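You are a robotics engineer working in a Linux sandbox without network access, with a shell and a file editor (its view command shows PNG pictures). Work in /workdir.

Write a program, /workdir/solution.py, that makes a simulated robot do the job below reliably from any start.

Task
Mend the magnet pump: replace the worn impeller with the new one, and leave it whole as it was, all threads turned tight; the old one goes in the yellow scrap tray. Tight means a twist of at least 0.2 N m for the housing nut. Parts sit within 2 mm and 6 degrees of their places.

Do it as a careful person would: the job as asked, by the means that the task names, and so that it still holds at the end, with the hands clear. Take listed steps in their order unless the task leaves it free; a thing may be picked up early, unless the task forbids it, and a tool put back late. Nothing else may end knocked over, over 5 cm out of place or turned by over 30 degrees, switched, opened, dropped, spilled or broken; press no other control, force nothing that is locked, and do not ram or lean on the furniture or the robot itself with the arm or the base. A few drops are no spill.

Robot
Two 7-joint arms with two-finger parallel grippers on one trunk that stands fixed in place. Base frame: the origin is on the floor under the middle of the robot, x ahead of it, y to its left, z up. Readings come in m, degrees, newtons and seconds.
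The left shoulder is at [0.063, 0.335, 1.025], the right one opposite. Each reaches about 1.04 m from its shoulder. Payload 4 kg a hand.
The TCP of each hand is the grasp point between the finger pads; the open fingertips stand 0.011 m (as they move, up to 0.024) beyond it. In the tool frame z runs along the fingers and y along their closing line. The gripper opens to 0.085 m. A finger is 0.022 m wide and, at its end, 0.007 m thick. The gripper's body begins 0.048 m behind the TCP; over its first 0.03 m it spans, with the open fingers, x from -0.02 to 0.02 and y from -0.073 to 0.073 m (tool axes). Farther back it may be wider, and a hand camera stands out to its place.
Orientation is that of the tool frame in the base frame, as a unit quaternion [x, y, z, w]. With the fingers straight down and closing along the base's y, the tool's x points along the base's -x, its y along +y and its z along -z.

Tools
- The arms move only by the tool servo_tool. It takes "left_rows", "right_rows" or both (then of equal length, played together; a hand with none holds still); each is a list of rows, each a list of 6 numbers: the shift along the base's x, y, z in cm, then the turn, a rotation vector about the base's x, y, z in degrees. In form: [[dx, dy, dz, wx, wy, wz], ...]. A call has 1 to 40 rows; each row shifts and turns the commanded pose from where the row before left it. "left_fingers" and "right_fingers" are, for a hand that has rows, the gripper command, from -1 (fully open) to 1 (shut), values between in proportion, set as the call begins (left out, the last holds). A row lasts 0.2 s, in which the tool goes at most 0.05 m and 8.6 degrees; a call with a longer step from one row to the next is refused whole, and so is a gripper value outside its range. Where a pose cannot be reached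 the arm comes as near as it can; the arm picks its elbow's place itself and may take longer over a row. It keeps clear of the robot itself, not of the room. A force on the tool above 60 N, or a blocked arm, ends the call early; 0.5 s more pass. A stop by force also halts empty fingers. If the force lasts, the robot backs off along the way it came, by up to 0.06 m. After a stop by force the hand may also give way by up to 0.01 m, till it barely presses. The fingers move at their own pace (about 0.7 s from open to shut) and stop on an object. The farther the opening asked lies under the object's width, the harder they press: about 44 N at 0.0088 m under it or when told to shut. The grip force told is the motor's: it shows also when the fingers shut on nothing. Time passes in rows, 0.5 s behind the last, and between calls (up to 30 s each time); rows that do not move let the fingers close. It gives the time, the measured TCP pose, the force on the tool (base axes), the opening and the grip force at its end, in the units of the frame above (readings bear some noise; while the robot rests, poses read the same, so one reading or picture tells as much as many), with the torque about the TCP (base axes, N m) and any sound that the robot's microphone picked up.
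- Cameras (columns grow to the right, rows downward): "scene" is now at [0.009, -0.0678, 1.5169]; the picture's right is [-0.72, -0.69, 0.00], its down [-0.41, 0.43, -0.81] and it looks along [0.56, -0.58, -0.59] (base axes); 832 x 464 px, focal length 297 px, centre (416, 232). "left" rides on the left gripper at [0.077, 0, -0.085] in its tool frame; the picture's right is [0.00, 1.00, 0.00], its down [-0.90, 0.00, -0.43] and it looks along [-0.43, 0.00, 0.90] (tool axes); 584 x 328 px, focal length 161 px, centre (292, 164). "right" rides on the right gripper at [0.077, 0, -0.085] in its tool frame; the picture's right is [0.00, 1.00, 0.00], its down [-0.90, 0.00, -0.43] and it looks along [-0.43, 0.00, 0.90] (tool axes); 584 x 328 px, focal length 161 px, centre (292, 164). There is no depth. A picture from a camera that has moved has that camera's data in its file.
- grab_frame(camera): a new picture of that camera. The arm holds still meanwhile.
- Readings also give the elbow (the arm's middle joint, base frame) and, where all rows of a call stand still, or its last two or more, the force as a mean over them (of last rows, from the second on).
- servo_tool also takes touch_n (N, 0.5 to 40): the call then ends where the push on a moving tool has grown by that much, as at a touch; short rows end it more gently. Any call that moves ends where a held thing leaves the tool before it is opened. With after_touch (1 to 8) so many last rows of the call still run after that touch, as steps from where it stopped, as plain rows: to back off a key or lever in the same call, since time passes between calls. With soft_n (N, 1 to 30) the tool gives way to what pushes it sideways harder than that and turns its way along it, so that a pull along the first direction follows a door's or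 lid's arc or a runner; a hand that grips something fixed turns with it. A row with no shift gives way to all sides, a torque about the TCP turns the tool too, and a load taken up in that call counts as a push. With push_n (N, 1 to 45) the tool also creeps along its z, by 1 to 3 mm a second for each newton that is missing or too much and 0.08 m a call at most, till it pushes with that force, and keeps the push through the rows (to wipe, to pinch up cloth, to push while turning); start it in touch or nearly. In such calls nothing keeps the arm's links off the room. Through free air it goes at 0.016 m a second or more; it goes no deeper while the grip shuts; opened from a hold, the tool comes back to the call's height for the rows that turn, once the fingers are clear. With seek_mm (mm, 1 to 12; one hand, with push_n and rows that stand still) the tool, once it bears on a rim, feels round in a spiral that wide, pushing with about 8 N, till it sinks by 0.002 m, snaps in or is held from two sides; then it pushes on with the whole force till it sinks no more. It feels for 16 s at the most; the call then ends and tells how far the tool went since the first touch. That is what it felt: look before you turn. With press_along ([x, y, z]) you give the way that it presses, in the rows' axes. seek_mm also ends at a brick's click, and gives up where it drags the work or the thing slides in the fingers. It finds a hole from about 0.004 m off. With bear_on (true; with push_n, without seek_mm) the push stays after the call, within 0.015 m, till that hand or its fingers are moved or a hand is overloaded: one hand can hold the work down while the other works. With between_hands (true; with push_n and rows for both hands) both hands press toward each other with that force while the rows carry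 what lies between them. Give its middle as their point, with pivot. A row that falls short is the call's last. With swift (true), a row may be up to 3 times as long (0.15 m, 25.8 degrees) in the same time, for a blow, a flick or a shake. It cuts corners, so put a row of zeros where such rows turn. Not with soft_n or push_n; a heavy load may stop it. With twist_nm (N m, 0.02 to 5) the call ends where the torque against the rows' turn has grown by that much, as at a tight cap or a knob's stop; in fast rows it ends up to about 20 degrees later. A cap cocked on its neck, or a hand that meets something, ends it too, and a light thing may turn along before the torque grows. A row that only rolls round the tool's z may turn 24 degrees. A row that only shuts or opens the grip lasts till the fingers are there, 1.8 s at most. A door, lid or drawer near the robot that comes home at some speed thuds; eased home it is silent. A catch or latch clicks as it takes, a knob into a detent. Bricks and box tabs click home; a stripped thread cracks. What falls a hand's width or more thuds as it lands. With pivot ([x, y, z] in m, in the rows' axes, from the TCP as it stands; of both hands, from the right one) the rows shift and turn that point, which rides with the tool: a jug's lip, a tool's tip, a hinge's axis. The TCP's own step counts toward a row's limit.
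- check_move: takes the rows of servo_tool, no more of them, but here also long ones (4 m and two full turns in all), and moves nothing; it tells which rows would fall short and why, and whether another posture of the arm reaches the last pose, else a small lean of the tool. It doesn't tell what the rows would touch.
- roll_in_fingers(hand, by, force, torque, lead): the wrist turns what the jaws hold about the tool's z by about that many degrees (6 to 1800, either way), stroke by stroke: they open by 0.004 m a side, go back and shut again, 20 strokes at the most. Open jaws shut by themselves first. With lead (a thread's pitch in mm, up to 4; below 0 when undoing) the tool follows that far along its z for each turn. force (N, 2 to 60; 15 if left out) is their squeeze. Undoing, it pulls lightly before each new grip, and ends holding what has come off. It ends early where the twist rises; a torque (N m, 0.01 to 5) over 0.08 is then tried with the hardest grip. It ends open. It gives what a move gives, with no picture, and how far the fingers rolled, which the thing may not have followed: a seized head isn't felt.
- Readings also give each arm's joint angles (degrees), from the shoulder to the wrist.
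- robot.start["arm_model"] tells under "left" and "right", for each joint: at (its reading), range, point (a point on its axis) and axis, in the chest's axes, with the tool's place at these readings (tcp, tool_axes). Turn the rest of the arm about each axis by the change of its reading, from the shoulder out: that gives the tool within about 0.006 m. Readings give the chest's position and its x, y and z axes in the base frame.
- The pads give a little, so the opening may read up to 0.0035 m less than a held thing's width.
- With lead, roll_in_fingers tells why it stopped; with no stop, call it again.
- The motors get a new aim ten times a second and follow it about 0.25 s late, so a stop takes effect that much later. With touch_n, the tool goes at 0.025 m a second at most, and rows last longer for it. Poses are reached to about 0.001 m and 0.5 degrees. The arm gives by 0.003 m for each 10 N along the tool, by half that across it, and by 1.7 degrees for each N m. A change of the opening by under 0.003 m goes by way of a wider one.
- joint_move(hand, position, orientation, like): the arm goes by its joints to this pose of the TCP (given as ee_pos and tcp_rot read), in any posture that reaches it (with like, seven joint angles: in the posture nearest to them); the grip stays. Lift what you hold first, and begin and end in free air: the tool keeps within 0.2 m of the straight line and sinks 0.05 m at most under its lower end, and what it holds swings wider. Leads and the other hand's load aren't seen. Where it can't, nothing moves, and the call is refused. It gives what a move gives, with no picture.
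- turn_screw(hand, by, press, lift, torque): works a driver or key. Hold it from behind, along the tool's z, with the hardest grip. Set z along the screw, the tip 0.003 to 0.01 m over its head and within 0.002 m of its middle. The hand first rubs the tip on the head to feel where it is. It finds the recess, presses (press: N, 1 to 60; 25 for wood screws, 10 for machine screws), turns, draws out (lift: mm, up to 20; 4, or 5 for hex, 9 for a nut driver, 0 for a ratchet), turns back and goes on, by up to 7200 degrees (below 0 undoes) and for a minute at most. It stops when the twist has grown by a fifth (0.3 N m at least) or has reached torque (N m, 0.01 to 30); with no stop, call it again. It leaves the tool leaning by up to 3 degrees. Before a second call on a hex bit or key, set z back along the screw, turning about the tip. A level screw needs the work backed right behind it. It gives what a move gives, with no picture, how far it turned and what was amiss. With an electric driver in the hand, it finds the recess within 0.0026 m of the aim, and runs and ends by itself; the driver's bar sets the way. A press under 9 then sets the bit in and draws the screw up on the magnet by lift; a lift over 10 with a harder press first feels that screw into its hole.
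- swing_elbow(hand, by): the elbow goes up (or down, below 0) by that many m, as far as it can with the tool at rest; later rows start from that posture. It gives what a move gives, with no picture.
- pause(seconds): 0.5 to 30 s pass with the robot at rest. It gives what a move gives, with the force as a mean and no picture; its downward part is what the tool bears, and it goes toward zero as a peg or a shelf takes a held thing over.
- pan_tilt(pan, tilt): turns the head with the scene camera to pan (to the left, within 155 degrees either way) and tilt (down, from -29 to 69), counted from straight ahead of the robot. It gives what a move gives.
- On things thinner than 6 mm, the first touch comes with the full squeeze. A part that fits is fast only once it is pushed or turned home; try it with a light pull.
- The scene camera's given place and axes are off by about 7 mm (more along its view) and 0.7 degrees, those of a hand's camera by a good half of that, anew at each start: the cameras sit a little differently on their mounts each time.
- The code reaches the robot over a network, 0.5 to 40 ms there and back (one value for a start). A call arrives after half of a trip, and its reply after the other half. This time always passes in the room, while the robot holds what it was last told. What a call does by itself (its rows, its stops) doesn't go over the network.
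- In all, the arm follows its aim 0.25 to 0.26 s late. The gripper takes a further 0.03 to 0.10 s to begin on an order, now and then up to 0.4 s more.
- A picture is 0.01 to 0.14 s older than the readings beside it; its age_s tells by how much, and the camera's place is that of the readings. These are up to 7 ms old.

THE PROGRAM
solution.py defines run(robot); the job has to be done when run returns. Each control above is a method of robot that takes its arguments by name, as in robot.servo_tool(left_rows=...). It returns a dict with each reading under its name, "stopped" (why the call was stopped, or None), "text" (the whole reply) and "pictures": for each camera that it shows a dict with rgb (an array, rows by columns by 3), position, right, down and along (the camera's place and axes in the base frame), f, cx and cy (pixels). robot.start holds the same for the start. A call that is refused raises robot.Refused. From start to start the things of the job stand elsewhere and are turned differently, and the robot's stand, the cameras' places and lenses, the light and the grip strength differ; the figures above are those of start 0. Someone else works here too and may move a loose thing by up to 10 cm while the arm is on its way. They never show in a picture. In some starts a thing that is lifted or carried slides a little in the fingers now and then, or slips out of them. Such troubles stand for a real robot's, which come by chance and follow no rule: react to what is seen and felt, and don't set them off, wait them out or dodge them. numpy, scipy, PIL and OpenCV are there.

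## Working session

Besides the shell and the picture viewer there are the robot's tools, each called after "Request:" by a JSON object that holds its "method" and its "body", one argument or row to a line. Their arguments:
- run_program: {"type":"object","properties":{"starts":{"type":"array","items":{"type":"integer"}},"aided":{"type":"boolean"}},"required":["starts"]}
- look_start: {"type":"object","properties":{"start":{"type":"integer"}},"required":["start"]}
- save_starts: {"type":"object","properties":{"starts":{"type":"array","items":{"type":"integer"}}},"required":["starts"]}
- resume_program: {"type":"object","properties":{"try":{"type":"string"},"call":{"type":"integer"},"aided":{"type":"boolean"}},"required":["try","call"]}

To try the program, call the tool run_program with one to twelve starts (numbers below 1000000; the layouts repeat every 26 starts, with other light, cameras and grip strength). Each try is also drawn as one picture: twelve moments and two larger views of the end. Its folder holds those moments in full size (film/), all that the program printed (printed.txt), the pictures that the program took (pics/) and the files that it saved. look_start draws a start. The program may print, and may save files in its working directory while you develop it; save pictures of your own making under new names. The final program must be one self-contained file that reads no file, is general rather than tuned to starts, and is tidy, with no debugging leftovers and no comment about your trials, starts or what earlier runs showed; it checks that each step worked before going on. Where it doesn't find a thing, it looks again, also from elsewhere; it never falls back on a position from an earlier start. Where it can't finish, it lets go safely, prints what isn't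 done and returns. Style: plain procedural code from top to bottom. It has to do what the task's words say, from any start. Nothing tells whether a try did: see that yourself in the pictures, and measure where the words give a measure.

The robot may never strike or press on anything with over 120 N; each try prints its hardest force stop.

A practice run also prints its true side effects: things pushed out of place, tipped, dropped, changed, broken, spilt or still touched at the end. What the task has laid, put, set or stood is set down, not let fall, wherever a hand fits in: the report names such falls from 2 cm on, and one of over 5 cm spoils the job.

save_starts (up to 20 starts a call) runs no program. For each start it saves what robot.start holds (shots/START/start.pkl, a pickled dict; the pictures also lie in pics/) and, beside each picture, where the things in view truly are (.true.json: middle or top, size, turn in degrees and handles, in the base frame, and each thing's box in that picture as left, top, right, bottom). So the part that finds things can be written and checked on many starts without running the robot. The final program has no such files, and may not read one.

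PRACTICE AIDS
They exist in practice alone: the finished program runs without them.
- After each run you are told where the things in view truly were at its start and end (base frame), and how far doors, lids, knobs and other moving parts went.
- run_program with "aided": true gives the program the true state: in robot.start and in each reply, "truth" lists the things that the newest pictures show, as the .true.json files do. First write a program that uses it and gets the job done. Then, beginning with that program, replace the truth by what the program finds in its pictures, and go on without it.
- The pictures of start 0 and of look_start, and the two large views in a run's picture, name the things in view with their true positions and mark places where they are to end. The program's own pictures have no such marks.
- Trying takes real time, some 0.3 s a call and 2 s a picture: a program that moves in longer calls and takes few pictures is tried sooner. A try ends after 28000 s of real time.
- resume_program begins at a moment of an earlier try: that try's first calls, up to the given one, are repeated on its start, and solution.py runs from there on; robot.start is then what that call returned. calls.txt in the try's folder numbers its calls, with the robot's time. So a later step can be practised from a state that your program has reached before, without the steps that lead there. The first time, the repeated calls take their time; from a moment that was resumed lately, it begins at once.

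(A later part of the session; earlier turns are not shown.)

View /workdir/pics/a.png

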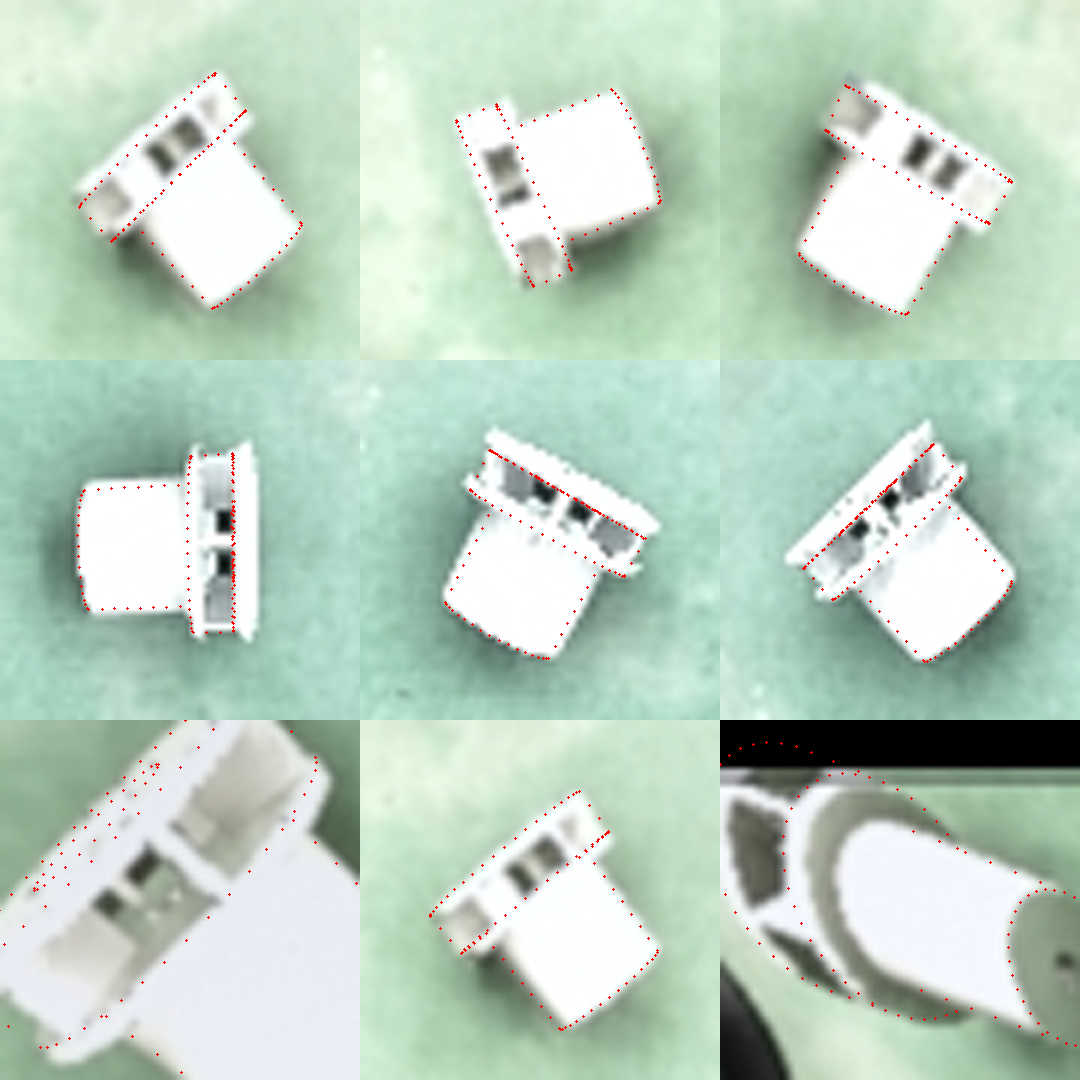

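```bash
cd /workdir; wc -l src/*.py; cat src/a_vision.py
```

```text
  567 src/a_vision.py
  197 src/b_space.py
  161 src/c_motion.py
  474 src/d_job.py
   24 src/x_handle.py
   34 src/z_debug.py
 1457 total
"""Replace the impeller of the magnet pump, with the right arm and its hand camera.

Lengths are in m and angles in degrees. A pose is a place, tilts about x and y, and a turn about z.
A part's place is the middle of its foot. The hand frame has its origin at the TCP and its z back
along the fingers; the fingers close along its y and the camera looks toward its +x.
"""
import cv2
import numpy as np
from scipy import ndimage
from scipy.optimize import least_squares
from scipy.spatial.transform import Rotation as Rot

# ---------------------------------------------------------------- dimensions

BENCH_GUESS = 0.725
SHOULDER = np.array([0.06, -0.33, 1.025])
WRIST_TO_TCP = 0.3095
WRIST_REACH = (0.3, 0.722)
LEAST_LEAN, MOST_LEAN = -25, 66
CAMERA_IN_HAND = np.array([-0.077, 0.0, 0.085])
DOWN = Rot.from_quat([0, 1, 0, 0])
UP = np.array([0.0, 0.0, 1.0])
WIDE_OPEN = 0.085
STILL = [np.zeros(6)]

STUDS = [0.05 * np.array([np.cos(a), np.sin(a), 0]) for a in np.radians([0, 110, -110])]
NUTS = ['first nut', 'second nut', 'third nut']
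PALE = ['new impeller', 'housing', 'plate']
PITCH = 0.001
THREAD = 0.0065
STROKE = 192
TIGHT = 0.32
NUT_FREE = 0.033
# Heights over the bench of the feet of the fitted parts, and of the pins that guide them.
SEAT = {'impeller': 0.032, 'housing': 0.060, 'nut': 0.066}
PIN_TIP = {'impeller': 0.0645, 'housing': 0.075, 'nut': 0.075}
# Offsets in the hand's axes at which a part is tried on its pins.
PROBES = 0.001 * np.array([(0, 0, 0), (1.2, 0, 0), (-1.2, 0, 0), (0, 0, 0), (0, 1.2, 0), (0, -1.2, 0), (2.4, 0, 0),
                           (-2.4, 0, 0), (0, 0, 0), (1.4, 1.4, 0), (-1.4, 1.4, 0), (-1.4, -1.4, 0), (1.4, -1.4, 0)])
PLATE_HALF = np.array([0.068, 0.068])
TRAY_HALF = np.array([0.065, 0.055])
TRAY_HEIGHT = 0.03
TRAY_FLOOR = 0.004
HOUSING_HEIGHT = 0.056
LYING_TILT = 75
SWELL = 0.0001
GOOD_MARK = 0.5

# A shape has rings (x, y, z, radius) that show as edges. Cylinders (x, y, radius, foot, top) hide
# them and make up its bulk. It is gripped round its waist, with the TCP at grasp over its foot.
NUT = {
    'rings': [(0, 0, 0.029, 0.0119), (0, 0, 0.029, 0.0037), (0, 0, 0.020, 0.0119), (0, 0, 0.0, 0.006)],
    'bulk': [(0, 0, 0.0119, 0.020, 0.029), (0, 0, 0.006, 0.0, 0.020)],
    'waist': 0.023, 'grasp': 0.0425, 'width': 0.0245, 'open': 0.042, 'radius': 0.013,
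}
IMPELLER = {
    'rings': [(0, 0, 0.044, 0.026), (0, 0, 0.044, 0.011), (0, 0, 0.032, 0.026), (0, 0, 0.0, 0.018)],
    'bulk': [(0, 0, 0.026, 0.032, 0.044), (0, 0, 0.018, 0.0, 0.032)],
    'waist': 0.038, 'grasp': 0.053, 'width': 0.052, 'open': 0.068, 'radius': 0.026,
}
HOUSING = {
    'rings': [(0, 0, 0.006, 0.061), (0, 0, 0.023, 0.034), (0, 0, 0.056, 0.012), (0, 0, 0.056, 0.008)]
    + [(x, y, 0.006, 0.0035) for x, y, _ in STUDS],
    'bulk': [(0, 0, 0.061, 0.0, 0.006), (0, 0, 0.034, 0.006, 0.023), (0, 0, 0.012, 0.023, 0.056)]
    + [(x, 0, 0.0075, 0.008, 0.023) for x in (-0.04, -0.05, -0.06, -0.07)],
    'waist': 0.045, 'grasp': 0.053, 'width': 0.0235, 'open': 0.045, 'radius': 0.077,
}
PUMP = {
    'rings': HOUSING['rings'][:4] + [(x, y, z + 0.006, r) for x, y, _ in STUDS for _, _, z, r in NUT['rings'][:2]],
    'bulk': HOUSING['bulk']
    + [(x, y, r, a + 0.006, b + 0.006) for x, y, _ in STUDS for _, _, r, a, b in NUT['bulk']],
    'waist': 0.0,
}
PUMP_BODY = {'bulk': [(0, 0, 0.034, -0.055, -0.008), (0, 0, 0.061, -0.008, 0.0)]}
SHAPES = {'nut': NUT, 'impeller': IMPELLER, 'housing': HOUSING}

# The bench map: its corner, its cells' size and their number along x and y.
MAP_CORNER = np.array([0.40, -0.85])
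MAP_CELL = 0.004
MAP_SIZE = (175, 290)
MAP = MAP_CORNER + np.moveaxis(np.indices(MAP_SIZE), 0, -1) * MAP_CELL

# What the robot has read and found out so far.
S = {}


# ---------------------------------------------------------------- poses

def axes_of(pose):
    return Rot.from_rotvec([pose[3], pose[4], 0], degrees=True) * Rot.from_euler('z', pose[5], degrees=True)


def pose_of(place, axes):
    z = axes.apply(UP)
    tilt = np.cross(UP, z) * np.degrees(np.arccos(np.clip(z[2], -1, 1))) / max(np.hypot(z[0], z[1]), 1e-9)
    turn = (Rot.from_rotvec(-tilt, degrees=True) * axes).as_rotvec(degrees=True)[2]
    return np.r_[place, tilt[:2], turn]


def posed(points, pose):
    return axes_of(pose).apply(points) + pose[:3]


def compose(outer, inner):
    return pose_of(posed(inner[:3], outer), axes_of(outer) * axes_of(inner))


def inverse(pose):
    return pose_of(-axes_of(pose).inv().apply(pose[:3]), axes_of(pose).inv())


def raised(pose, by):
    return pose + np.r_[0, 0, by, 0, 0, 0]


def backed(pose, by):
    """The pose, drawn back along its own z."""
    return np.r_[posed(by * UP, pose), pose[3:]]


def tilt_of(pose):
    return np.hypot(pose[3], pose[4])


def angle_between(a, b):
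    """The angle between the z axes of two poses."""
    return np.degrees(np.arccos(np.clip(axes_of(a).apply(UP) @ axes_of(b).apply(UP), -1, 1)))


def apart(a, b):
    return np.hypot(a[0] - b[0], a[1] - b[1])


def heading(angle):
    return np.array([np.cos(np.radians(angle)), np.sin(np.radians(angle)), 0 * angle])


def nearest_angle(angle, to, period=360):
    return to + (angle - to + period / 2) % period - period / 2


# ---------------------------------------------------------------- shapes

def kind_of(name):
    return name.split()[-1]


def shape_of(name):
    return SHAPES[kind_of(name)]


def centred(shape):
    """The shape without what lies off its axis."""
    return dict(shape, **{key: [item for item in shape[key] if item[:2] == (0, 0)] for key in ('rings', 'bulk')})


def blocks_of(shape, grow=0.0):
    """Points on the rims of each cylinder of a shape."""
    circle = np.array([heading(angle) for angle in range(0, 360, 20)])
    return np.array([np.vstack([circle * (radius + grow) + [x, y, z] for z in (foot - grow, top + grow)])
                     for x, y, radius, foot, top in shape['bulk']])


def outline(shape, grow=0.0):
    return np.vstack(blocks_of(shape, grow))


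def box_corners(half, foot, top):
    return np.array([(i * half[0], j * half[1], z) for i in (-1, 1) for j in (-1, 1) for z in (foot, top)])


def gripper_boxes(width):
    """The fingers, their links and the palm as boxes in the hand frame, each a grid of points."""
    inner, tip = width / 2, -0.0245 + 1.7 * width ** 2
    spans = [(0.011, inner, inner + 0.008, tip, 0.02),
             (0.013, inner + 0.006, inner + 0.018, tip + 0.02, 0.03),
             (0.019, inner + 0.006, inner + 0.032, tip + 0.045, 0.05),
             (0.02, 0, 0.073, 0.048, 0.06)]
    return [np.array([(x, side * y, z) for x in (-half, 0, half) for y in np.linspace(y0, y1, 4) for z in (z0, z1)])
            for half, y0, y1, z0, z1 in spans for side in (-1, 1)]


def known_things(but=None):
    """What stands on the bench as (name, convex blocks of points), the lowest first."""
    things = [('plate', [posed(box_corners(PLATE_HALF, -SEAT['housing'], -0.048), S['pump'])]),
              ('tray', [posed(box_corners(TRAY_HALF + 0.004, -TRAY_FLOOR, TRAY_HEIGHT), S['tray'])]),
              ('body', [posed(block, S['pump']) for block in blocks_of(PUMP_BODY)])]
    return things + [(name, [posed(block, pose) for block in blocks_of(shape_of(name), 0.002)])
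                     for name, pose in S['parts'].items() if name not in (but, S['held'], *S['lost'])]


# ---------------------------------------------------------------- vision

def camera(view, mount=None):
    """The place and axes of a view's camera, corrected for the way it really sits on the hand."""
    mount = S['mount'] if mount is None else mount
    return view['eye'] + view['axes'] @ mount[:3], view['axes'] @ cv2.Rodrigues(mount[3:])[0]


def project(view, points, mount=None):
    eye, axes = camera(view, mount)
    d = (points - eye) @ axes
    return d[..., :2] / np.maximum(d[..., 2:], 1e-3) * view['f'] + view['centre']


def silhouette(view, blocks):
    """The pixels of a view that convex blocks of points cover."""
    covered = np.zeros(view['rgb'].shape[:2], np.uint8)
    for block in blocks:
        pixels = np.clip(project(view, block), -3000, 3000)
        cv2.fillConvexPoly(covered, cv2.convexHull(np.round(pixels).astype(np.int32)), 1)
    return covered > 0


def in_frame(view, pose):
    """The view, with its camera given in the frame of a pose."""
    return dict(view, eye=posed(view['eye'], inverse(pose)), axes=axes_of(pose).inv().as_matrix() @ view['axes'])


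def in_hand_frame(view):
    return dict(in_frame(view, view['hand']), eye=CAMERA_IN_HAND)


def unhidden(view, blocks):
    """The pixels of a view that these blocks of points in the hand frame leave free."""
    return np.pad(~silhouette(in_hand_frame(view), blocks)[3:-3, 3:-3], 3).astype(np.uint8)


def sample(image, pixels, how=cv2.INTER_LINEAR):
    pixels = np.clip(pixels, -10, 5000).astype(np.float32)
    return cv2.remap(image, pixels[..., 0], pixels[..., 1], how)


def level_grid(corner, size, cell):
    return corner + np.moveaxis(np.indices(size), 0, -1) * cell


def from_above(view, grid, z):
    """The view redrawn on a level grid, and where it is valid."""
    pixels = project(view, np.dstack([grid, np.full(grid.shape[:2], z)]))
    return sample(view['rgb'], pixels), sample(view['free'], pixels, cv2.INTER_NEAREST) > 0


def ring_votes(views, grid, z, radius):
    """For each cell, how well the edges follow a level ring round it: about 1 for a whole ring."""
    cell = grid[1, 0, 0] - grid[0, 0, 0]
    n = int(radius / cell) + 3
    x, y = np.indices((2 * n + 1, 2 * n + 1)) - n
    ring = np.exp(-0.5 * (np.hypot(x, y) - radius / cell) ** 2 / 0.6)
    ring, angle = (ring / ring.sum()).astype(np.float32), np.arctan2(y, x).astype(np.float32)
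    along, across, seen = np.zeros((3,) + grid.shape[:2], np.float32)
    for view in views:
        image, valid = from_above(view, grid, z)
        valid = ndimage.binary_erosion(valid)
        gx, gy = (cv2.Sobel(image, cv2.CV_32F, a, 1 - a) / 8 for a in (0, 1))
        weight = valid / ((gx ** 2 + gy ** 2).sum(2) + 60)
        along += (gx ** 2 - gy ** 2).sum(2) * weight
        across += (2 * gx * gy).sum(2) * weight
        seen += valid
    votes = cv2.filter2D(along, -1, ring * np.cos(2 * angle)) + cv2.filter2D(across, -1, ring * np.sin(2 * angle))
    return votes / np.maximum(cv2.filter2D(seen, -1, ring), 0.8)


def scan(view, shape, z, middle, reach, cell):
    """Likely places of an upright shape with its foot at height z, the likeliest first."""
    rings = centred(shape)['rings']
    half = reach + rings[0][3]
    grid = level_grid(np.array(middle[:2]) - half, (int(2 * half / cell) + 1,) * 2, cell)
    score = np.mean([ring_votes([view], grid, z + h, r) for _, _, h, r in rings], axis=0)
    near = np.linalg.norm(grid - middle[:2], axis=2) <= reach
    peaks = np.argwhere((score == ndimage.maximum_filter(score, 7)) & near)
    peaks = sorted(map(tuple, peaks), key=lambda peak: -score[peak])[:3]
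    return [(score[peak], np.append(grid[peak], z)) for peak in peaks]


def scan_turn(views, shape, pose, within=180):
    """The pose, turned about its axis to where the rings off that axis fit best, and how well they do."""
    views, grid = [in_frame(view, pose) for view in views], level_grid(np.full(2, -0.07), (141, 141), 0.001)
    rings = {ring[2:] for ring in shape['rings'] if ring[:2] != (0, 0)}
    score = ndimage.maximum_filter(np.mean([ring_votes(views, grid, h, r) for h, r in rings], axis=0), 3)
    turns = np.arange(-within, within)
    spots = np.array([Rot.from_euler('z', turns[:, None], degrees=True).apply(stud) for stud in STUDS])
    votes = sample(score, (spots[..., 1::-1] + 0.07) / 0.001).mean(0)
    return pose + np.r_[0, 0, 0, 0, 0, turns[votes.argmax()]], votes.max()


def hidden(eye, points, cylinders):
    """Which points the cylinders hide from an eye."""
    out, ray = np.zeros(len(points), bool), eye - points
    for x, y, radius, foot, top in cylinders:
        ends = np.array([[foot + 0.0003], [top - 0.0003]])
        t0, t1 = np.sort(np.clip((ends - points[:, 2]) / ray[:, 2], 0, 1), axis=0)
        start = points[:, :2] - [x, y]
        t = np.clip(-(start * ray[:, :2]).sum(1) / (ray[:, :2] ** 2).sum(1), t0, t1)
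        out |= (t1 > t0) & (np.linalg.norm(start + t[:, None] * ray[:, :2], axis=1) < radius - 0.00005)
    return out


def find_edges(view, pixels, normals, window):
    """How far along each normal the best edge lies, and whether there is one."""
    steps = np.arange(-window - 0.5, window + 0.51, 0.25)
    colours = sample(view['rgb'], pixels[:, None] + normals[:, None] * steps[None, :, None], cv2.INTER_CUBIC)
    slope, steps = np.linalg.norm(colours[:, 4:] - colours[:, :-4], axis=2), steps[2:-2]
    a, b, c = slope[:, :-2], slope[:, 1:-1], slope[:, 2:]
    peaks = b * ((b >= a) & (b > c)) * np.exp(-0.5 * (steps[1:-1] / window) ** 2)
    best = np.arange(len(pixels)), peaks.argmax(1)
    offset = steps[1:-1][best[1]] + 0.125 * (a - c)[best] / np.minimum((a - 2 * b + c)[best], -1e-6)
    return np.clip(offset, -window, window), (peaks[best] > 0) & (b[best] > 10)


def edges_of(shape, eye):
    """Points on a shape's rings and on the flanks of its cylinders as seen from an eye in its frame,
    with the outward way, the way along the edge and the number of the ring or cylinder for each."""
    edges = []
    for k, (x, y, z, radius) in enumerate(shape['rings']):
        for angle in np.linspace(0, 360, int(14 + 1300 * radius), endpoint=False):
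            edges.append([x, y, z, radius, angle, 0, k])
    for k, (_, _, radius, foot, top) in enumerate(centred(shape)['bulk']):
        half = np.degrees(np.arccos(min(radius / np.hypot(eye[0], eye[1]), 1)))
        steps = int(250 * (top - foot) * np.hypot(eye[0], eye[1]) / np.linalg.norm(eye)) * (half > 30)
        for z in np.linspace(foot, top, steps + 2)[1:-1]:
            edges += [[0, 0, z, radius, np.degrees(np.arctan2(eye[1], eye[0])) + side, 1, len(shape['rings']) + k]
                      for side in (-half, half)]
    edges = np.array(edges)
    outward = heading(edges[:, 4]).T
    along = np.where(edges[:, 5:6] > 0, UP, np.cross(UP, outward))
    return edges[:, :3] + edges[:, 3:4] * outward, outward, along, edges[:, 6].astype(int)


def fit(views, shape, pose, leeway, windows=(3, 2, 1.5), calibrate=False):
    """Fit a shape's edges to those in the views.

    Its waist may shift along and turn about x, y and z by about the six figures of leeway. Gives
    the pose, and the share of the edges in sight that was found. With calibrate the camera's mount
    is fitted too.
    """
    waist, axes = shape['waist'] * UP, axes_of(pose).as_matrix()
    swells = [SWELL] * (len(shape['rings']) + len(centred(shape)['bulk']))
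    spread = np.r_[leeway[:3], np.radians(leeway[3:]), [0.01 * calibrate] * 6, swells]
    free = spread > 0

    def unpack(step):
        x = np.zeros(len(spread))
        x[free] = step * spread[free]
        turned = cv2.Rodrigues(x[3:6])[0] @ axes
        return pose[:3] + x[:3] + (axes - turned) @ waist, turned, S['mount'] + x[6:12], x[12:, None]

    def misfit(step, matches):
        foot, turned, mount, swell = unpack(step)
        gaps = [((project(view, (points + outward * swell[which]) @ turned.T + foot, mount) - at) * normals).sum(1)
                for view, points, outward, which, at, normals in matches]
        return np.concatenate(gaps + [0.3 * step])

    step = np.zeros(free.sum())
    for window in windows:
        foot, turned, mount, swell = unpack(step)
        matches, in_sight = [], 0
        for view in views:
            eye = (camera(view, mount)[0] - foot) @ turned
            points, outward, along, which = edges_of(shape, eye)
            world = (points + outward * swell[which]) @ turned.T + foot
            pixels = project(view, world, mount)
            tangent = project(view, world + 1e-4 * along @ turned.T, mount) - pixels
            normals = tangent[:, ::-1] * [1, -1] / np.linalg.norm(tangent, axis=1)[:, None].clip(1e-9)
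            offset, found = find_edges(view, pixels, normals, window)
            visible = sample(view['free'], pixels[None], cv2.INTER_NEAREST)[0] > 0
            visible &= ~hidden(eye, points, shape['bulk'])
            at = pixels + normals * offset[:, None]
            matches.append((view, *(item[visible & found] for item in (points, outward, which, at, normals))))
            in_sight += visible.sum()
        step = least_squares(misfit, step, args=(matches,), loss='soft_l1', f_scale=window / 6, max_nfev=12).x
    foot, turned, mount, _ = unpack(step)
    if calibrate:
        S['mount'] = mount
    on_edge = (np.abs(misfit(step, matches)[:-len(step)]) < 0.6).sum()
    return pose_of(foot, Rot.from_matrix(turned)), on_edge / max(in_sight, 0.3 * len(points))


def greenness(rgb):
    red, green, blue = np.moveaxis(np.log(rgb + 8), -1, 0)
    return np.minimum(green - (red + blue) / 2, 2 * (green - red) + 0.06)


def is_bench(rgb):
    return greenness(cv2.GaussianBlur(rgb, (0, 0), 0.8)) > 0.42 * S['greenness']


def is_yellow(rgb):
    red, green, blue = np.moveaxis(rgb, -1, 0)
    return (green - blue > 0.2 * green + 5) & (red > 0.97 * green) & (green > 0.72 * red)


def has_colour(name, rgb):
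    """Where the colour is that of a part: pale, brown or brassy."""
    red, green, blue = np.moveaxis(rgb, -1, 0)
    if name in PALE:
        return (rgb.min(-1) > 0.75 * rgb.max(-1)) & (rgb.min(-1) > 90) & ~is_bench(rgb)
    warm = (red - blue > 0.25 * red + 5) & (red > 0.95 * green)
    return warm & (green - blue < 0.66 * (red - blue)) if name == 'worn impeller' else warm


def with_signs(view, name):
    """The view with a sign for each pixel: 1 where it shows the part, below 0 where it does not, and
    0 where that colour may be something else's."""
    eye, axes = camera(view)
    rows, columns = np.indices(view['free'].shape)
    rays = np.dstack([(np.dstack([columns, rows]) - view['centre']) / view['f'], np.ones(rows.shape)]) @ axes.T
    ground = eye + rays * (S['bench'] - eye[2]) / np.minimum(rays[..., 2:], -1e-6)
    alike = sample(1.0 * ~S['barred'], (ground[..., 1::-1] - MAP_CORNER[::-1]) / MAP_CELL) < 0.5
    covered = np.zeros(alike.shape, bool)
    others = PALE if name in PALE else NUTS + ['worn impeller'] + ['tray'] * (name in NUTS)
    for other, blocks in known_things(but=name):
        pixels = silhouette(view, blocks)
        covered |= pixels
        alike[pixels] = other in others
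    signs = np.where(has_colour(name, view['rgb']), 1.0 - alike, np.where(covered, -0.3, -1.0))
    return dict(view, signs=signs * view['free'])


def support(views, points):
    """For a grid of points, how well the views' signs agree that they lie in the part: up to 1."""
    total, seen = np.zeros((2,) + points.shape[:2])
    for view in views:
        pixels = project(view, points)
        total += sample(view['signs'], pixels)
        seen += sample(view['free'], pixels, cv2.INTER_NEAREST)
    return total / np.maximum(seen, min(len(views), 2))


def colour_share(views, z, test):
    """For each cell of the bench map, the share of the views in which its colour passes the test,
    and whether any view shows it."""
    passed, seen = np.zeros((2,) + MAP_SIZE)
    for view in views:
        image, valid = from_above(view, MAP, z)
        passed += test(image) & valid
        seen += valid
    return passed / np.maximum(seen, 1), seen > 0


def in_box(points, pose, half):
    c, s, _ = heading(pose[5])
    return (np.abs((points - pose[:2]) @ [[c, -s], [s, c]]) <= half).all(-1)


def distances(place):
    return np.linalg.norm(MAP - place[:2], axis=2)


def tray_in(views):
    """The pose of the yellow tray's floor, if the views show it."""
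    yellow, seen = colour_share(views, S['bench'] + TRAY_HEIGHT, is_yellow)
    points = level_grid(np.full(2, -26 * MAP_CELL), (53, 53), MAP_CELL)
    best = (0.5, None)
    for turn in range(0, 180, 6):
        inner, box, outer = (in_box(points, np.r_[0, 0, 0, 0, 0, turn], TRAY_HALF + grow) for grow in (-0.016, 0, 0.014))
        shares = []
        for area in (box, box & ~inner, outer & ~box):
            kernel = area / area.sum()
            shares.append(cv2.filter2D(yellow, -1, kernel) / np.maximum(cv2.filter2D(seen * 1.0, -1, kernel), 0.7))
        score = (shares[0] + shares[1]) / 2 - shares[2]
        peak = np.array(np.unravel_index(score.argmax(), MAP_SIZE))
        if score.max() > best[0]:
            best = (score.max(), np.r_[MAP_CORNER + peak * MAP_CELL, S['bench'] + TRAY_FLOOR, 0, 0, turn])
    log('tray', *best) #D
    return best[1]


def pump_in(views):
    """The rough pose of the closed pump, from the view that shows it best; None if none does."""
    best = (1.0, None)
    for view in views:
        for score, place in scan(view, PUMP, S['bench'] + SEAT['housing'], MAP.mean((0, 1)), 0.5, 0.002):
            pose, votes = scan_turn([view], PUMP, np.r_[place, 0, 0, 0])
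            if score + votes > best[0]:
                best = (score + votes, pose)
    return best[1]


def fit_pump_and_mount(views, far_views, rough):
    """Fit the pump's pose together with the camera's mount, from views all round the pump."""
    seen = [project(view, scan(view, PUMP, rough[2], rough, 0.03, 0.001)[0][1] + 0.025 * UP) for view in views]

    def misfit(x):
        mount, point = S['mount'] + np.r_[x[:3], 0, 0, 0], rough[:3] + np.r_[x[3:], 0.025]
        return np.concatenate([project(view, point, mount) - at for view, at in zip(views, seen)] + [100 * x[:3]])

    x = least_squares(misfit, np.zeros(5), x_scale=0.001, loss='soft_l1').x
    S['mount'] = S['mount'] + np.r_[x[:3], 0, 0, 0]
    leeway = (0.01, 0.01, 0.01, 0, 0, 3)
    pose, _ = fit(views, PUMP, rough + np.r_[x[3:], 0, 0, 0, 0], leeway, (6, 4, 3, 2), calibrate=True)
    return fit(views + far_views, PUMP, pose, leeway, (3, 2, 1.5, 1.5), calibrate=True)


def blobs_in(views, name, near, reach):
    """Places within reach of another where the views agree on a lump of the part's colour, best first."""
    views, radius = [with_signs(view, name) for view in views], shape_of(name)['radius']
    levels, blur = np.arange(0.004, 0.14, MAP_CELL), min(radius / 3, 0.012) / MAP_CELL
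    volume = np.dstack([support(views, np.dstack([MAP, np.full(MAP_SIZE, S['bench'] + z)])) for z in levels])
    lump = ndimage.gaussian_filter(volume, blur, mode='constant')
    highest = ndimage.maximum_filter(height_map(name, strange=False), int(2 * radius / MAP_CELL)) + 1.5 * radius + 0.01
    outside = (distances(near) > reach) | (distances(SHOULDER) > 0.92) | S['barred']
    lump[(levels > highest[..., None]) | outside[..., None]] = -1
    around = ndimage.uniform_filter(volume, (int(5 * radius / MAP_CELL),) * 2 + (1,))
    score = lump - np.maximum(around, -0.3) - (0.4 * distances(near) + 2 * np.maximum(distances(SHOULDER) - 0.8, 0))[..., None]
    peaks = np.argwhere((lump == ndimage.maximum_filter(lump, 11)) & (lump > 0.1))
    peaks = sorted(map(tuple, peaks), key=lambda peak: -score[peak])
    log('  blobs', name, [(*np.round(MAP[p[:2]], 3).tolist(), round(float(levels[p[2]]), 3), round(float(lump[p]), 2), round(float(score[p]), 2)) for p in peaks[:4]]) #D
    return [np.append(MAP[peak[:2]], S['bench'] + levels[peak[2]]) for peak in peaks]


def rough_poses(views, shape, place):
    """Poses near a place in which a shape fills the lump that the views show, best first."""
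    cell, slack = 0.001 + shape['rings'][0][3] / 14, 7
    points = outline(shape, -0.5 * cell)
    middle = points.mean(0)
    half = int(np.linalg.norm(points - middle, axis=1).max() / cell) + 1 + slack
    cube = place + (np.moveaxis(np.indices((2 * half + 1,) * 3), 0, -1) - half) * cell
    volume = support(views, cube.reshape(2 * half + 1, -1, 3)).reshape(cube.shape[:3])
    volume[cube[..., 2] < S['bench'] - cell] = -3
    shifted = np.lib.stride_tricks.sliding_window_view(volume, (2 * slack + 1,) * 3)
    found = []
    for tilt in [*range(0, 180, 15), 179]:
        for way in np.arange(0, 360, 360 / (1 + int(24 * np.sin(np.radians(tilt))))):
            pose = np.r_[0, 0, 0, tilt * heading(way)]
            cells = np.round(posed(points - middle, pose) / cell).astype(int) + half - slack
            score = shifted[tuple(cells.T)].mean(0)
            shift = (np.array(np.unravel_index(score.argmax(), score.shape)) - slack) * cell
            found.append((score.max(), np.r_[place + shift - posed(middle, pose), pose[3:]]))
    poses = []
    for _, pose in sorted(found, key=lambda pair: -pair[0]):
        if all(angle_between(pose, other) > 25 for other in poses):
            poses.append(pose)
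    return poses


def refit(views, name, pose, leeway, windows=(5, 3, 2, 1.5)):
    """Fit a part's pose to views. Gives it, and a mark up to 1 for how well its edges and colour agree."""
    shape = shape_of(name)
    top = posed(outline(shape), pose)[:, 2].max() + 0.005
    over = [block for other, blocks in known_things(but=name) for block in blocks
            if block[:, 2].max() > top and other != 'tray']
    views = [dict(view, free=view['free'] * ~silhouette(view, over)) for view in views]
    pose, quality = fit(views, centred(shape), pose, leeway, windows)
    if shape is HOUSING:
        pose = scan_turn(views, shape, pose, 180 if len(views) > 2 else 20)[0]
        pose, quality = fit(views, shape, pose, (*leeway[:5], 2))
    views = [dict(view, signs=1.0 * has_colour(name, view['rgb']) * view['free']) for view in views]
    colour = support(views, posed(outline(centred(shape), -0.002), pose)[None]).mean()
    log('    refit', name, pose, quality, colour) #D
    return pose, quality - max(0.85 - colour, 0)


def pose_in(views, name, place):
    """The pose of a part that stands or lies in any way near a place, or None."""
    places = blobs_in(views, name, place, 0.05)
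    if not places:
        return None
    poses = rough_poses([with_signs(view, name) for view in views], centred(shape_of(name)), places[0])
    pose, mark = max((refit(views, name, pose, (0.003, 0.003, 0.003, 8, 8, 8)) for pose in poses[:8]),
                     key=lambda pair: pair[1])
    return pose if mark > GOOD_MARK else None


def grip_in(view, shape, grip):
    """The pose of the held part, from a view in the hand frame and its pose as last known."""
    return grip
```

```bash
cd /workdir; cat src/b_space.py src/c_motion.py
```

```text
# ---------------------------------------------------------------- room on the bench

def seat_of(name):
    """Where a part sits in the finished pump."""
    offset = STUDS[NUTS.index(name)] if name in NUTS else 0
    return compose(S['pump'], np.r_[offset + (SEAT[kind_of(name)] - SEAT['housing']) * UP, 0, 0, 0])


def map_bench(views):
    """Mark where the bench ends, and how high things may stand that are no part of the job."""
    near_pump = distances(S['pump']) < 0.3
    pictures = [from_above(view, MAP, S['bench']) for view in views]
    S['greenness'] = np.percentile(np.concatenate([greenness(rgb[valid & near_pump]) for rgb, valid in pictures]), 60)
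    covered = ndimage.binary_closing(colour_share(views, S['bench'], is_bench)[0] < 0.45, iterations=2, border_value=1)
    covered = ndimage.binary_opening(covered, iterations=2, border_value=1)
    covered &= (distances(S['pump']) > 0.105) & ~in_box(MAP, S['tray'], TRAY_HALF + 0.012)
    for name, pose in S['parts'].items():
        covered &= distances(pose) > shape_of(name)['radius'] + 0.025
    edge = ndimage.median_filter(covered.argmin(axis=0), 61)
    S['off bench'] = np.arange(MAP_SIZE[0])[:, None] < edge
    strange = ndimage.binary_opening(covered & ~S['off bench'], iterations=2)
    S['strange'] = strange * np.clip(1.5 * MAP_CELL * ndimage.distance_transform_edt(strange), 0.09, 0.27)
    # Parts are not looked for off the bench or on other things; at first the new impeller is one of the small ones.
    S['barred'] = S['off bench'] | ndimage.binary_opening(strange, iterations=2 if 'new impeller' in S['parts'] else 16)


def note_changes(view):
    """Mark the cells where a view shows something that the map does not explain."""
    blocks = [block for _, blocks in known_things() for block in blocks]
    explained = ndimage.binary_dilation(silhouette(view, blocks) | (view['free'] == 0), iterations=5)
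    image, valid = from_above(dict(view, free=(~explained).astype(np.uint8)), MAP, S['bench'])
    valid &= distances(view['eye']) < 1.5 * (view['eye'][2] - S['bench'])
    valid &= ~ndimage.binary_dilation(S['off bench'] | (S['strange'] > 0), iterations=6)
    S['doubtful'][valid] = HOUSING_HEIGHT * ndimage.binary_opening(valid & ~is_bench(image), iterations=2)[valid]


def height_map(without=None, strange=True):
    """How high over the bench things reach in each cell of the map."""
    studs = [posed(box_corners((0.003, 0.003), 0, PIN_TIP['nut'] - SEAT['nut']), seat_of(nut)) for nut in NUTS]
    heights = np.zeros(MAP_SIZE)
    for name, blocks in known_things(but=without) + [('studs', studs)]:
        for block in blocks:
            corners = np.round((block[:, 1::-1] - MAP_CORNER[::-1]) / MAP_CELL).astype(np.int32)
            top = cv2.fillConvexPoly(np.zeros(MAP_SIZE), cv2.convexHull(corners), block[:, 2].max() - S['bench'])
            if name == 'tray':
                top[in_box(MAP, S['tray'], TRAY_HALF - 0.008)] = TRAY_FLOOR
            heights = np.maximum(heights, top)
    return np.max([heights, S['strange'], S['doubtful']], axis=0) if strange else heights


def hand_points(width):
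    """Points on the gripper, its camera and the wrist, in the hand frame."""
    camera_box = [(x, y, z) for x in (-0.1, -0.075, -0.05) for y in (-0.025, 0, 0.025) for z in (0.062, 0.11)]
    wrist = [0.046 * heading(angle) + z * UP for angle in range(0, 360, 45) for z in (0.09, 0.13, 0.17, 0.22, 0.28)]
    return np.vstack(gripper_boxes(width) + [camera_box, wrist])


def held_points():
    return posed(outline(shape_of(S['held'])), S['grip']) if S['held'] else np.zeros((0, 3))


def clearance(points, heights):
    """The least distance from these points to anything that stands on the bench, up to 0.02."""
    cells = np.argwhere(heights > TRAY_FLOOR)
    xy, tops = MAP_CORNER + cells * MAP_CELL, S['bench'] + heights[tuple(cells.T)]
    near = ((xy > points[:, :2].min(0) - 0.02) & (xy < points[:, :2].max(0) + 0.02)).all(1)
    near &= tops > points[:, 2].min() - 0.02
    points = points[points[:, 2] < tops[near].max(initial=0) + 0.02]
    level = ((points[:, None, :2] - xy[near]) ** 2).sum(2)
    return np.sqrt((level + np.maximum(points[:, 2:] - tops[near], 0) ** 2).min(initial=0.02 ** 2))


def easy_yaw(place):
    """The hand's turn with the wrist in the middle of its range: the camera looks at the shoulder."""
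    return 180 + np.degrees(np.arctan2(place[1] - SHOULDER[1], place[0] - SHOULDER[0]))


def swing_of(hand):
    return nearest_angle(hand[5] - easy_yaw(hand), 0)


def leaning(place, lean, yaw):
    """A hand pose that leans about the fingers' closing line; above 0, the camera is on top."""
    return np.r_[place[:3], lean * heading(yaw + 90)[:2], yaw]


def in_reach(pose):
    return WRIST_REACH[0] <= np.linalg.norm(posed(WRIST_TO_TCP * UP, pose) - SHOULDER) <= WRIST_REACH[1]


def lean_into_reach(pose):
    """The pose, with the fingers leant away from the shoulder as far as the arm's length needs."""
    pose = np.array(pose, float)
    for _ in range(120):
        if np.linalg.norm(posed(WRIST_TO_TCP * UP, pose) - SHOULDER) <= WRIST_REACH[1]:
            break
        pose[3:5] += 0.5 * heading(easy_yaw(pose) + 90)[:2]
    return pose


def awkwardness(hand):
    """What a hand pose's turn and tilt are worth in lost room; endless where the arm cannot take it."""
    swing, tilt = abs(swing_of(hand)), tilt_of(hand)
    if swing > 150 or tilt > MOST_LEAN + 5 or not (in_reach(hand) and in_reach(raised(hand, 0.015))):
        return np.inf
    return 0.00003 * swing + 0.0003 * max(swing - 120, 0) + 0.00002 * tilt + 0.000002 * swing * tilt


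def best_grasp(name, pose):
    """The hand pose that takes a part round its waist, with room for the hand and the part least aslant in it."""
    shape, heights = shape_of(name), height_map(name)
    floor = S['bench'] + TRAY_FLOOR * in_box(pose[:2], S['tray'], TRAY_HALF)
    points = np.vstack([hand_points(shape['open']), *gripper_boxes(shape['width'])[:2]])
    level = np.degrees(np.arctan2(pose[4], pose[3])) + 90 - pose[5] if tilt_of(pose) else easy_yaw(pose) - pose[5]
    yaws, leans = level + np.arange(0, 360, 15), [*range(-100, -40, 5), *range(-40, 40, 2), *range(40, 220, 5)]
    if shape is HOUSING:
        yaws, leans = range(75, 286, 15), range(-30, 45, 3)
    options = []
    for yaw in yaws:
        for lean in leans:
            depth = 0.3 * shape['radius'] * abs(np.sin(np.radians(lean))) * (shape is not HOUSING)
            hand = backed(leaning(shape['waist'] * UP, lean, yaw), shape['grasp'] - shape['waist'] - depth)
            hand = compose(pose, hand)
            cost = awkwardness(hand) + 0.0006 * min(abs(lean), 10) + 0.0001 * abs(lean)
            cost += 0.0004 * max(lean - MOST_LEAN + 4, LEAST_LEAN + 4 - lean, 0)
            cost += 0.0001 * abs(yaw - 180) * (shape is HOUSING)
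            options.append((cost, hand))
    best = (-np.inf, None)
    for cost, hand in sorted(options, key=lambda pair: pair[0]):
        if 0.02 - cost <= best[0]:
            break
        world = posed(points, hand)
        if (world[:, 2] - floor > np.where(points[:, 2] < 0.02, 0.0012, 0.01)).all():
            room = min(clearance(world, heights), clearance(posed(points, backed(hand, 0.03)), heights))
            best = max(best, (room - cost - 0.1 * (room < 0.001), hand), key=lambda pair: pair[0])
    if best[1] is None:
        raise RuntimeError(f'the {name} lies where the hand cannot take it')
    return best[1]


def hand_for(pose, yaw=None):
    """The hand pose that puts the held part at a pose; a round part is turned to suit the yaw."""
    pose = np.array(pose, float)
    if yaw is not None:
        pose[5] = yaw - inverse(S['grip'])[5]
    return compose(pose, inverse(S['grip']))


def lean_in_grip():
    """How far the hand would lean about its closing line with the held part upright."""
    x, _, z = axes_of(S['grip']).apply(UP)
    return nearest_angle(np.degrees(np.arctan2(-x, z)), 80)


def hands_to_lay(place):
    """Hand poses that stand the held part on a place. Where the hand cannot lean that far, they lay
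    it on its side, turned so that it can be taken again in a better way."""
    lean, easy = lean_in_grip(), easy_yaw(place)
    if LEAST_LEAN <= lean <= MOST_LEAN:
        return [hand_for(np.r_[place[:3], 0, 0, 0], easy + swing) for swing in range(-120, 121, 15)]
    lean = np.clip(lean - np.sign(lean) * LYING_TILT, 0, MOST_LEAN - 4)
    hands = [leaning(place, lean, easy + swing) for swing in ((-90, 90) if lean < 20 else (-30, 0, 30))]
    return [hand + np.r_[place[:3] - [*posed(held_points(), hand).mean(0)[:2], posed(held_points(), hand)[:, 2].min()],
                         0, 0, 0] for hand in hands]


def best_hand(hands):
    """Of these hand poses, the one with most room round the opened hand, and a score for it."""
    heights, points = height_map(), hand_points(shape_of(S['held'])['open'])
    scores = [clearance(posed(points, hand), heights) - awkwardness(hand) for hand in hands]
    return hands[np.argmax(scores)], max(scores)


def free_spot():
    """A place on the bench for the held part, with room for the hand, in easy reach and close by."""
    radius, heights = shape_of(S['held'])['radius'], height_map()
    tray = in_box(MAP, S['tray'], TRAY_HALF)
    from_low = ndimage.distance_transform_edt((heights == 0) & ~tray) * MAP_CELL - max(radius + 0.025, 0.06)
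    from_tall = ndimage.distance_transform_edt(heights < 0.058) * MAP_CELL - max(radius + 0.04, 0.085)
    from_edge = ndimage.distance_transform_edt(~S['off bench']) * MAP_CELL - max(radius + 0.03, 0.09)
    room = np.min([from_low, from_tall, from_edge, 0.705 - distances(SHOULDER), distances(SHOULDER) - 0.45], axis=0)
    score = 20 * np.minimum(room, 0) - distances(here())
    for share in (0.25, 0.5, 0.75):
        score -= 0.1 * in_box(here()[:2] + share * (MAP - here()[:2]), S['tray'], TRAY_HALF + 0.01)
    best = (-np.inf, None)
    for _ in range(30):
        cell = np.unravel_index(score.argmax(), MAP_SIZE)
        spot = np.append(MAP[cell], S['bench'])
        if score[cell] <= best[0]:
            break
        best = max(best, (score[cell] + 40 * min(best_hand(hands_to_lay(spot))[1] - 0.012, 0), spot),
                   key=lambda pair: pair[0])
        score[distances(spot) < 0.03] = -np.inf
    if best[1] is None:
        raise RuntimeError(f'there is no room to put the {S["held"]} down')
    return best[1]

# ---------------------------------------------------------------- motion

class Mishap(Exception):
    """Something went wrong that another try may put right."""


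def as_hand(pose):
    """The pose, with its turn counted the way the wrist goes."""
    return np.r_[pose[:5], easy_yaw(pose) + swing_of(pose)]


def here():
    return as_hand(pose_of(S['reply']['right_ee_pos'], Rot.from_quat(S['reply']['right_tcp_rot']) * DOWN.inv()))


def held_pose():
    return compose(here(), S['grip'])


def opening():
    return S['reply']['right_gripper_width']


def holds(name):
    return abs(opening() - shape_of(name)['width']) < 0.005


def upward_force():
    return S['reply'].get('right_mean force', S['reply']['right_contact_force'])[2]


def lose(name, trouble):
    """Give up knowing where a part is, and begin the step anew."""
    S['lost'].add(name)
    raise Mishap(f'the {name} {trouble}')


def servo(robot, rows, width=None, **stops):
    """Play rows on the right arm, with the fingers sent to a width; tells if it was stopped."""
    if width is not None:
        stops['right_fingers'] = float(np.clip(1 - 2 * width / WIDE_OPEN, -1, 1))
    rows = np.array(rows, float).tolist()
    for first in range(0, len(rows), 40):
        S['reply'] = robot.servo_tool(right_rows=rows[first:first + 40], **stops)
        trace(rows[first:first + 40], stops) #D
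        name = S['held']
        if name and ('left the tool' in str(S['reply']['stopped']) or not holds(name)):
            S['parts'][name], S['held'] = held_pose(), None
            lose(name, 'slipped out of the fingers')
        if S['reply']['stopped']:
            return True
    return False


def rows_along(path, step=0.04):
    rows = []
    for start, end in zip(path, path[1:]):
        count = max(np.linalg.norm((end - start)[:3]) / step, np.linalg.norm((end - start)[3:]) / 8, 1)
        poses = np.linspace(start, end, int(np.ceil(count)) + 1)
        rows += [np.r_[100 * (b - a)[:3], (axes_of(b) * axes_of(a).inv()).as_rotvec(degrees=True)]
                 for a, b in zip(poses, poses[1:])]
    return rows


def roll_rows(angle, per_row=24):
    """Rows that turn the hand about the fingers, anticlockwise as seen from above."""
    count = int(np.ceil(abs(angle) / per_row))
    return [np.r_[0, 0, 0, axes_of(here()).apply(UP) * angle / count]] * count


def rise_row(by):
    return [np.r_[0, 0, 100 * by, 0, 0, 0]]


def move(robot, pose, width=None, step=0.04, **stops):
    return servo(robot, rows_along([here(), as_hand(pose)], step), width, **stops)


def rise(robot, by, **stops):
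    return move(robot, lean_into_reach(raised(here(), by)), **stops)


def settle(robot, pose, within=0.0004):
    """Close in on a pose that the hand has all but reached."""
    for _ in range(5):
        error = as_hand(pose) - here()
        if apart(pose, here()) < within and abs(error[2]) < 0.0008 and np.abs(error[3:]).max() < 0.6:
            return
        move(robot, here() + error * (0.7 if np.abs(error[:3]).max() < 0.002 else 1))


def feel_down(robot, depth, touch=2.5, step=0.001):
    """Lower the hand till it touches something; tells whether it did."""
    count = int(np.ceil(depth / step))
    return servo(robot, rise_row(-depth / count) * count, touch_n=touch)


def set_fingers(robot, width):
    servo(robot, STILL * 3, width)


def safe_level(way, width):
    """The least height of the TCP at which the hand and its load pass over everything on a way."""
    level = max(pose[2] for pose in way)
    if 'strange' not in S:
        return level
    heights = S['bench'] + ndimage.maximum_filter(height_map(), 7)
    points = np.vstack([hand_points(width), held_points()])
    for pose in way:
        world = posed(points, lean_into_reach(np.r_[pose[:2], level, pose[3:]]))
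        cells = np.clip(np.round((world[:, :2] - MAP_CORNER) / MAP_CELL).astype(int), 0, np.array(MAP_SIZE) - 1)
        level += max((heights[tuple(cells.T)] - world[:, 2]).max() + 0.015, 0)
    return level


def travel(robot, goal, width=None):
    """Rise as far as the things on the way need, cross over, and come down to the goal."""
    start, goal = here(), as_hand(lean_into_reach(goal))
    way = np.linspace(start, goal, int(max(apart(start, goal) / 0.02, np.linalg.norm((goal - start)[3:]) / 4)) + 2)
    level = way[:, 2] = safe_level(way, max(opening(), width or 0))
    way = [lean_into_reach(pose) for pose in way]
    rows = rows_along([start, way[0]]) + STILL * int(level > start[2] + 0.004)
    rows += rows_along(way[:-1:2] + way[-1:], 0.045) + STILL * int(level > goal[2] + 0.004)
    if servo(robot, rows + rows_along([way[-1], goal]) + STILL, width):
        raise Mishap('the arm met something on its way')
    if np.linalg.norm((here() - goal)[:3]) > 0.01 or np.abs(here() - goal)[3:].max() > 5:
        raise Mishap('the arm did not get where it was sent')


def ready_arm(robot):
    """Give the right arm an elbow-up posture, high over the bench's front edge."""
    orientation = (axes_of([0, 0, 0, 0, 0, 170]) * DOWN).as_quat().tolist()
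    S['reply'] = robot.joint_move(hand='right', position=[0.52, -0.55, S['bench'] + 0.255], orientation=orientation,
                                  like=[-25, 30, 0, 80, 0, 70, 10])


def look(robot):
    picture = robot.grab_frame(camera='right')['pictures']['right']
    # The camera's stated place and the TCP's reading disagree by a small constant shift.
    S['shifts'].append(picture['position'] - posed(CAMERA_IN_HAND, here()))
    view = {'rgb': picture['rgb'].astype(np.float32), 'eye': picture['position'] - np.mean(S['shifts'], axis=0),
            'axes': np.array([picture['right'], picture['down'], picture['along']]).T, 'hand': here(),
            'f': picture['f'], 'centre': np.array([picture['cx'], picture['cy']]) - 0.5}
    load = [posed(block, S['grip']) for block in blocks_of(shape_of(S['held']), 0.006)] if S['held'] else []
    view['free'] = unhidden(view, gripper_boxes(opening()) + load)
    keep(view) #D
    if 'strange' in S:
        note_changes(view)
    return view


def viewpoint(place, swing, height, past=0.0, tilt=0.0):
    """A hand pose past a place, so that the camera is more over it; tilt turns its look more downward."""
    yaw = easy_yaw(place) + swing
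    return leaning(np.r_[(place[:3] + past * heading(yaw))[:2], S['bench'] + height], tilt, yaw)


def look_from(robot, pose, width=None):
    travel(robot, np.r_[pose[:2], safe_level([pose], max(opening(), width or 0)), pose[3:]], width)
    return look(robot)
```

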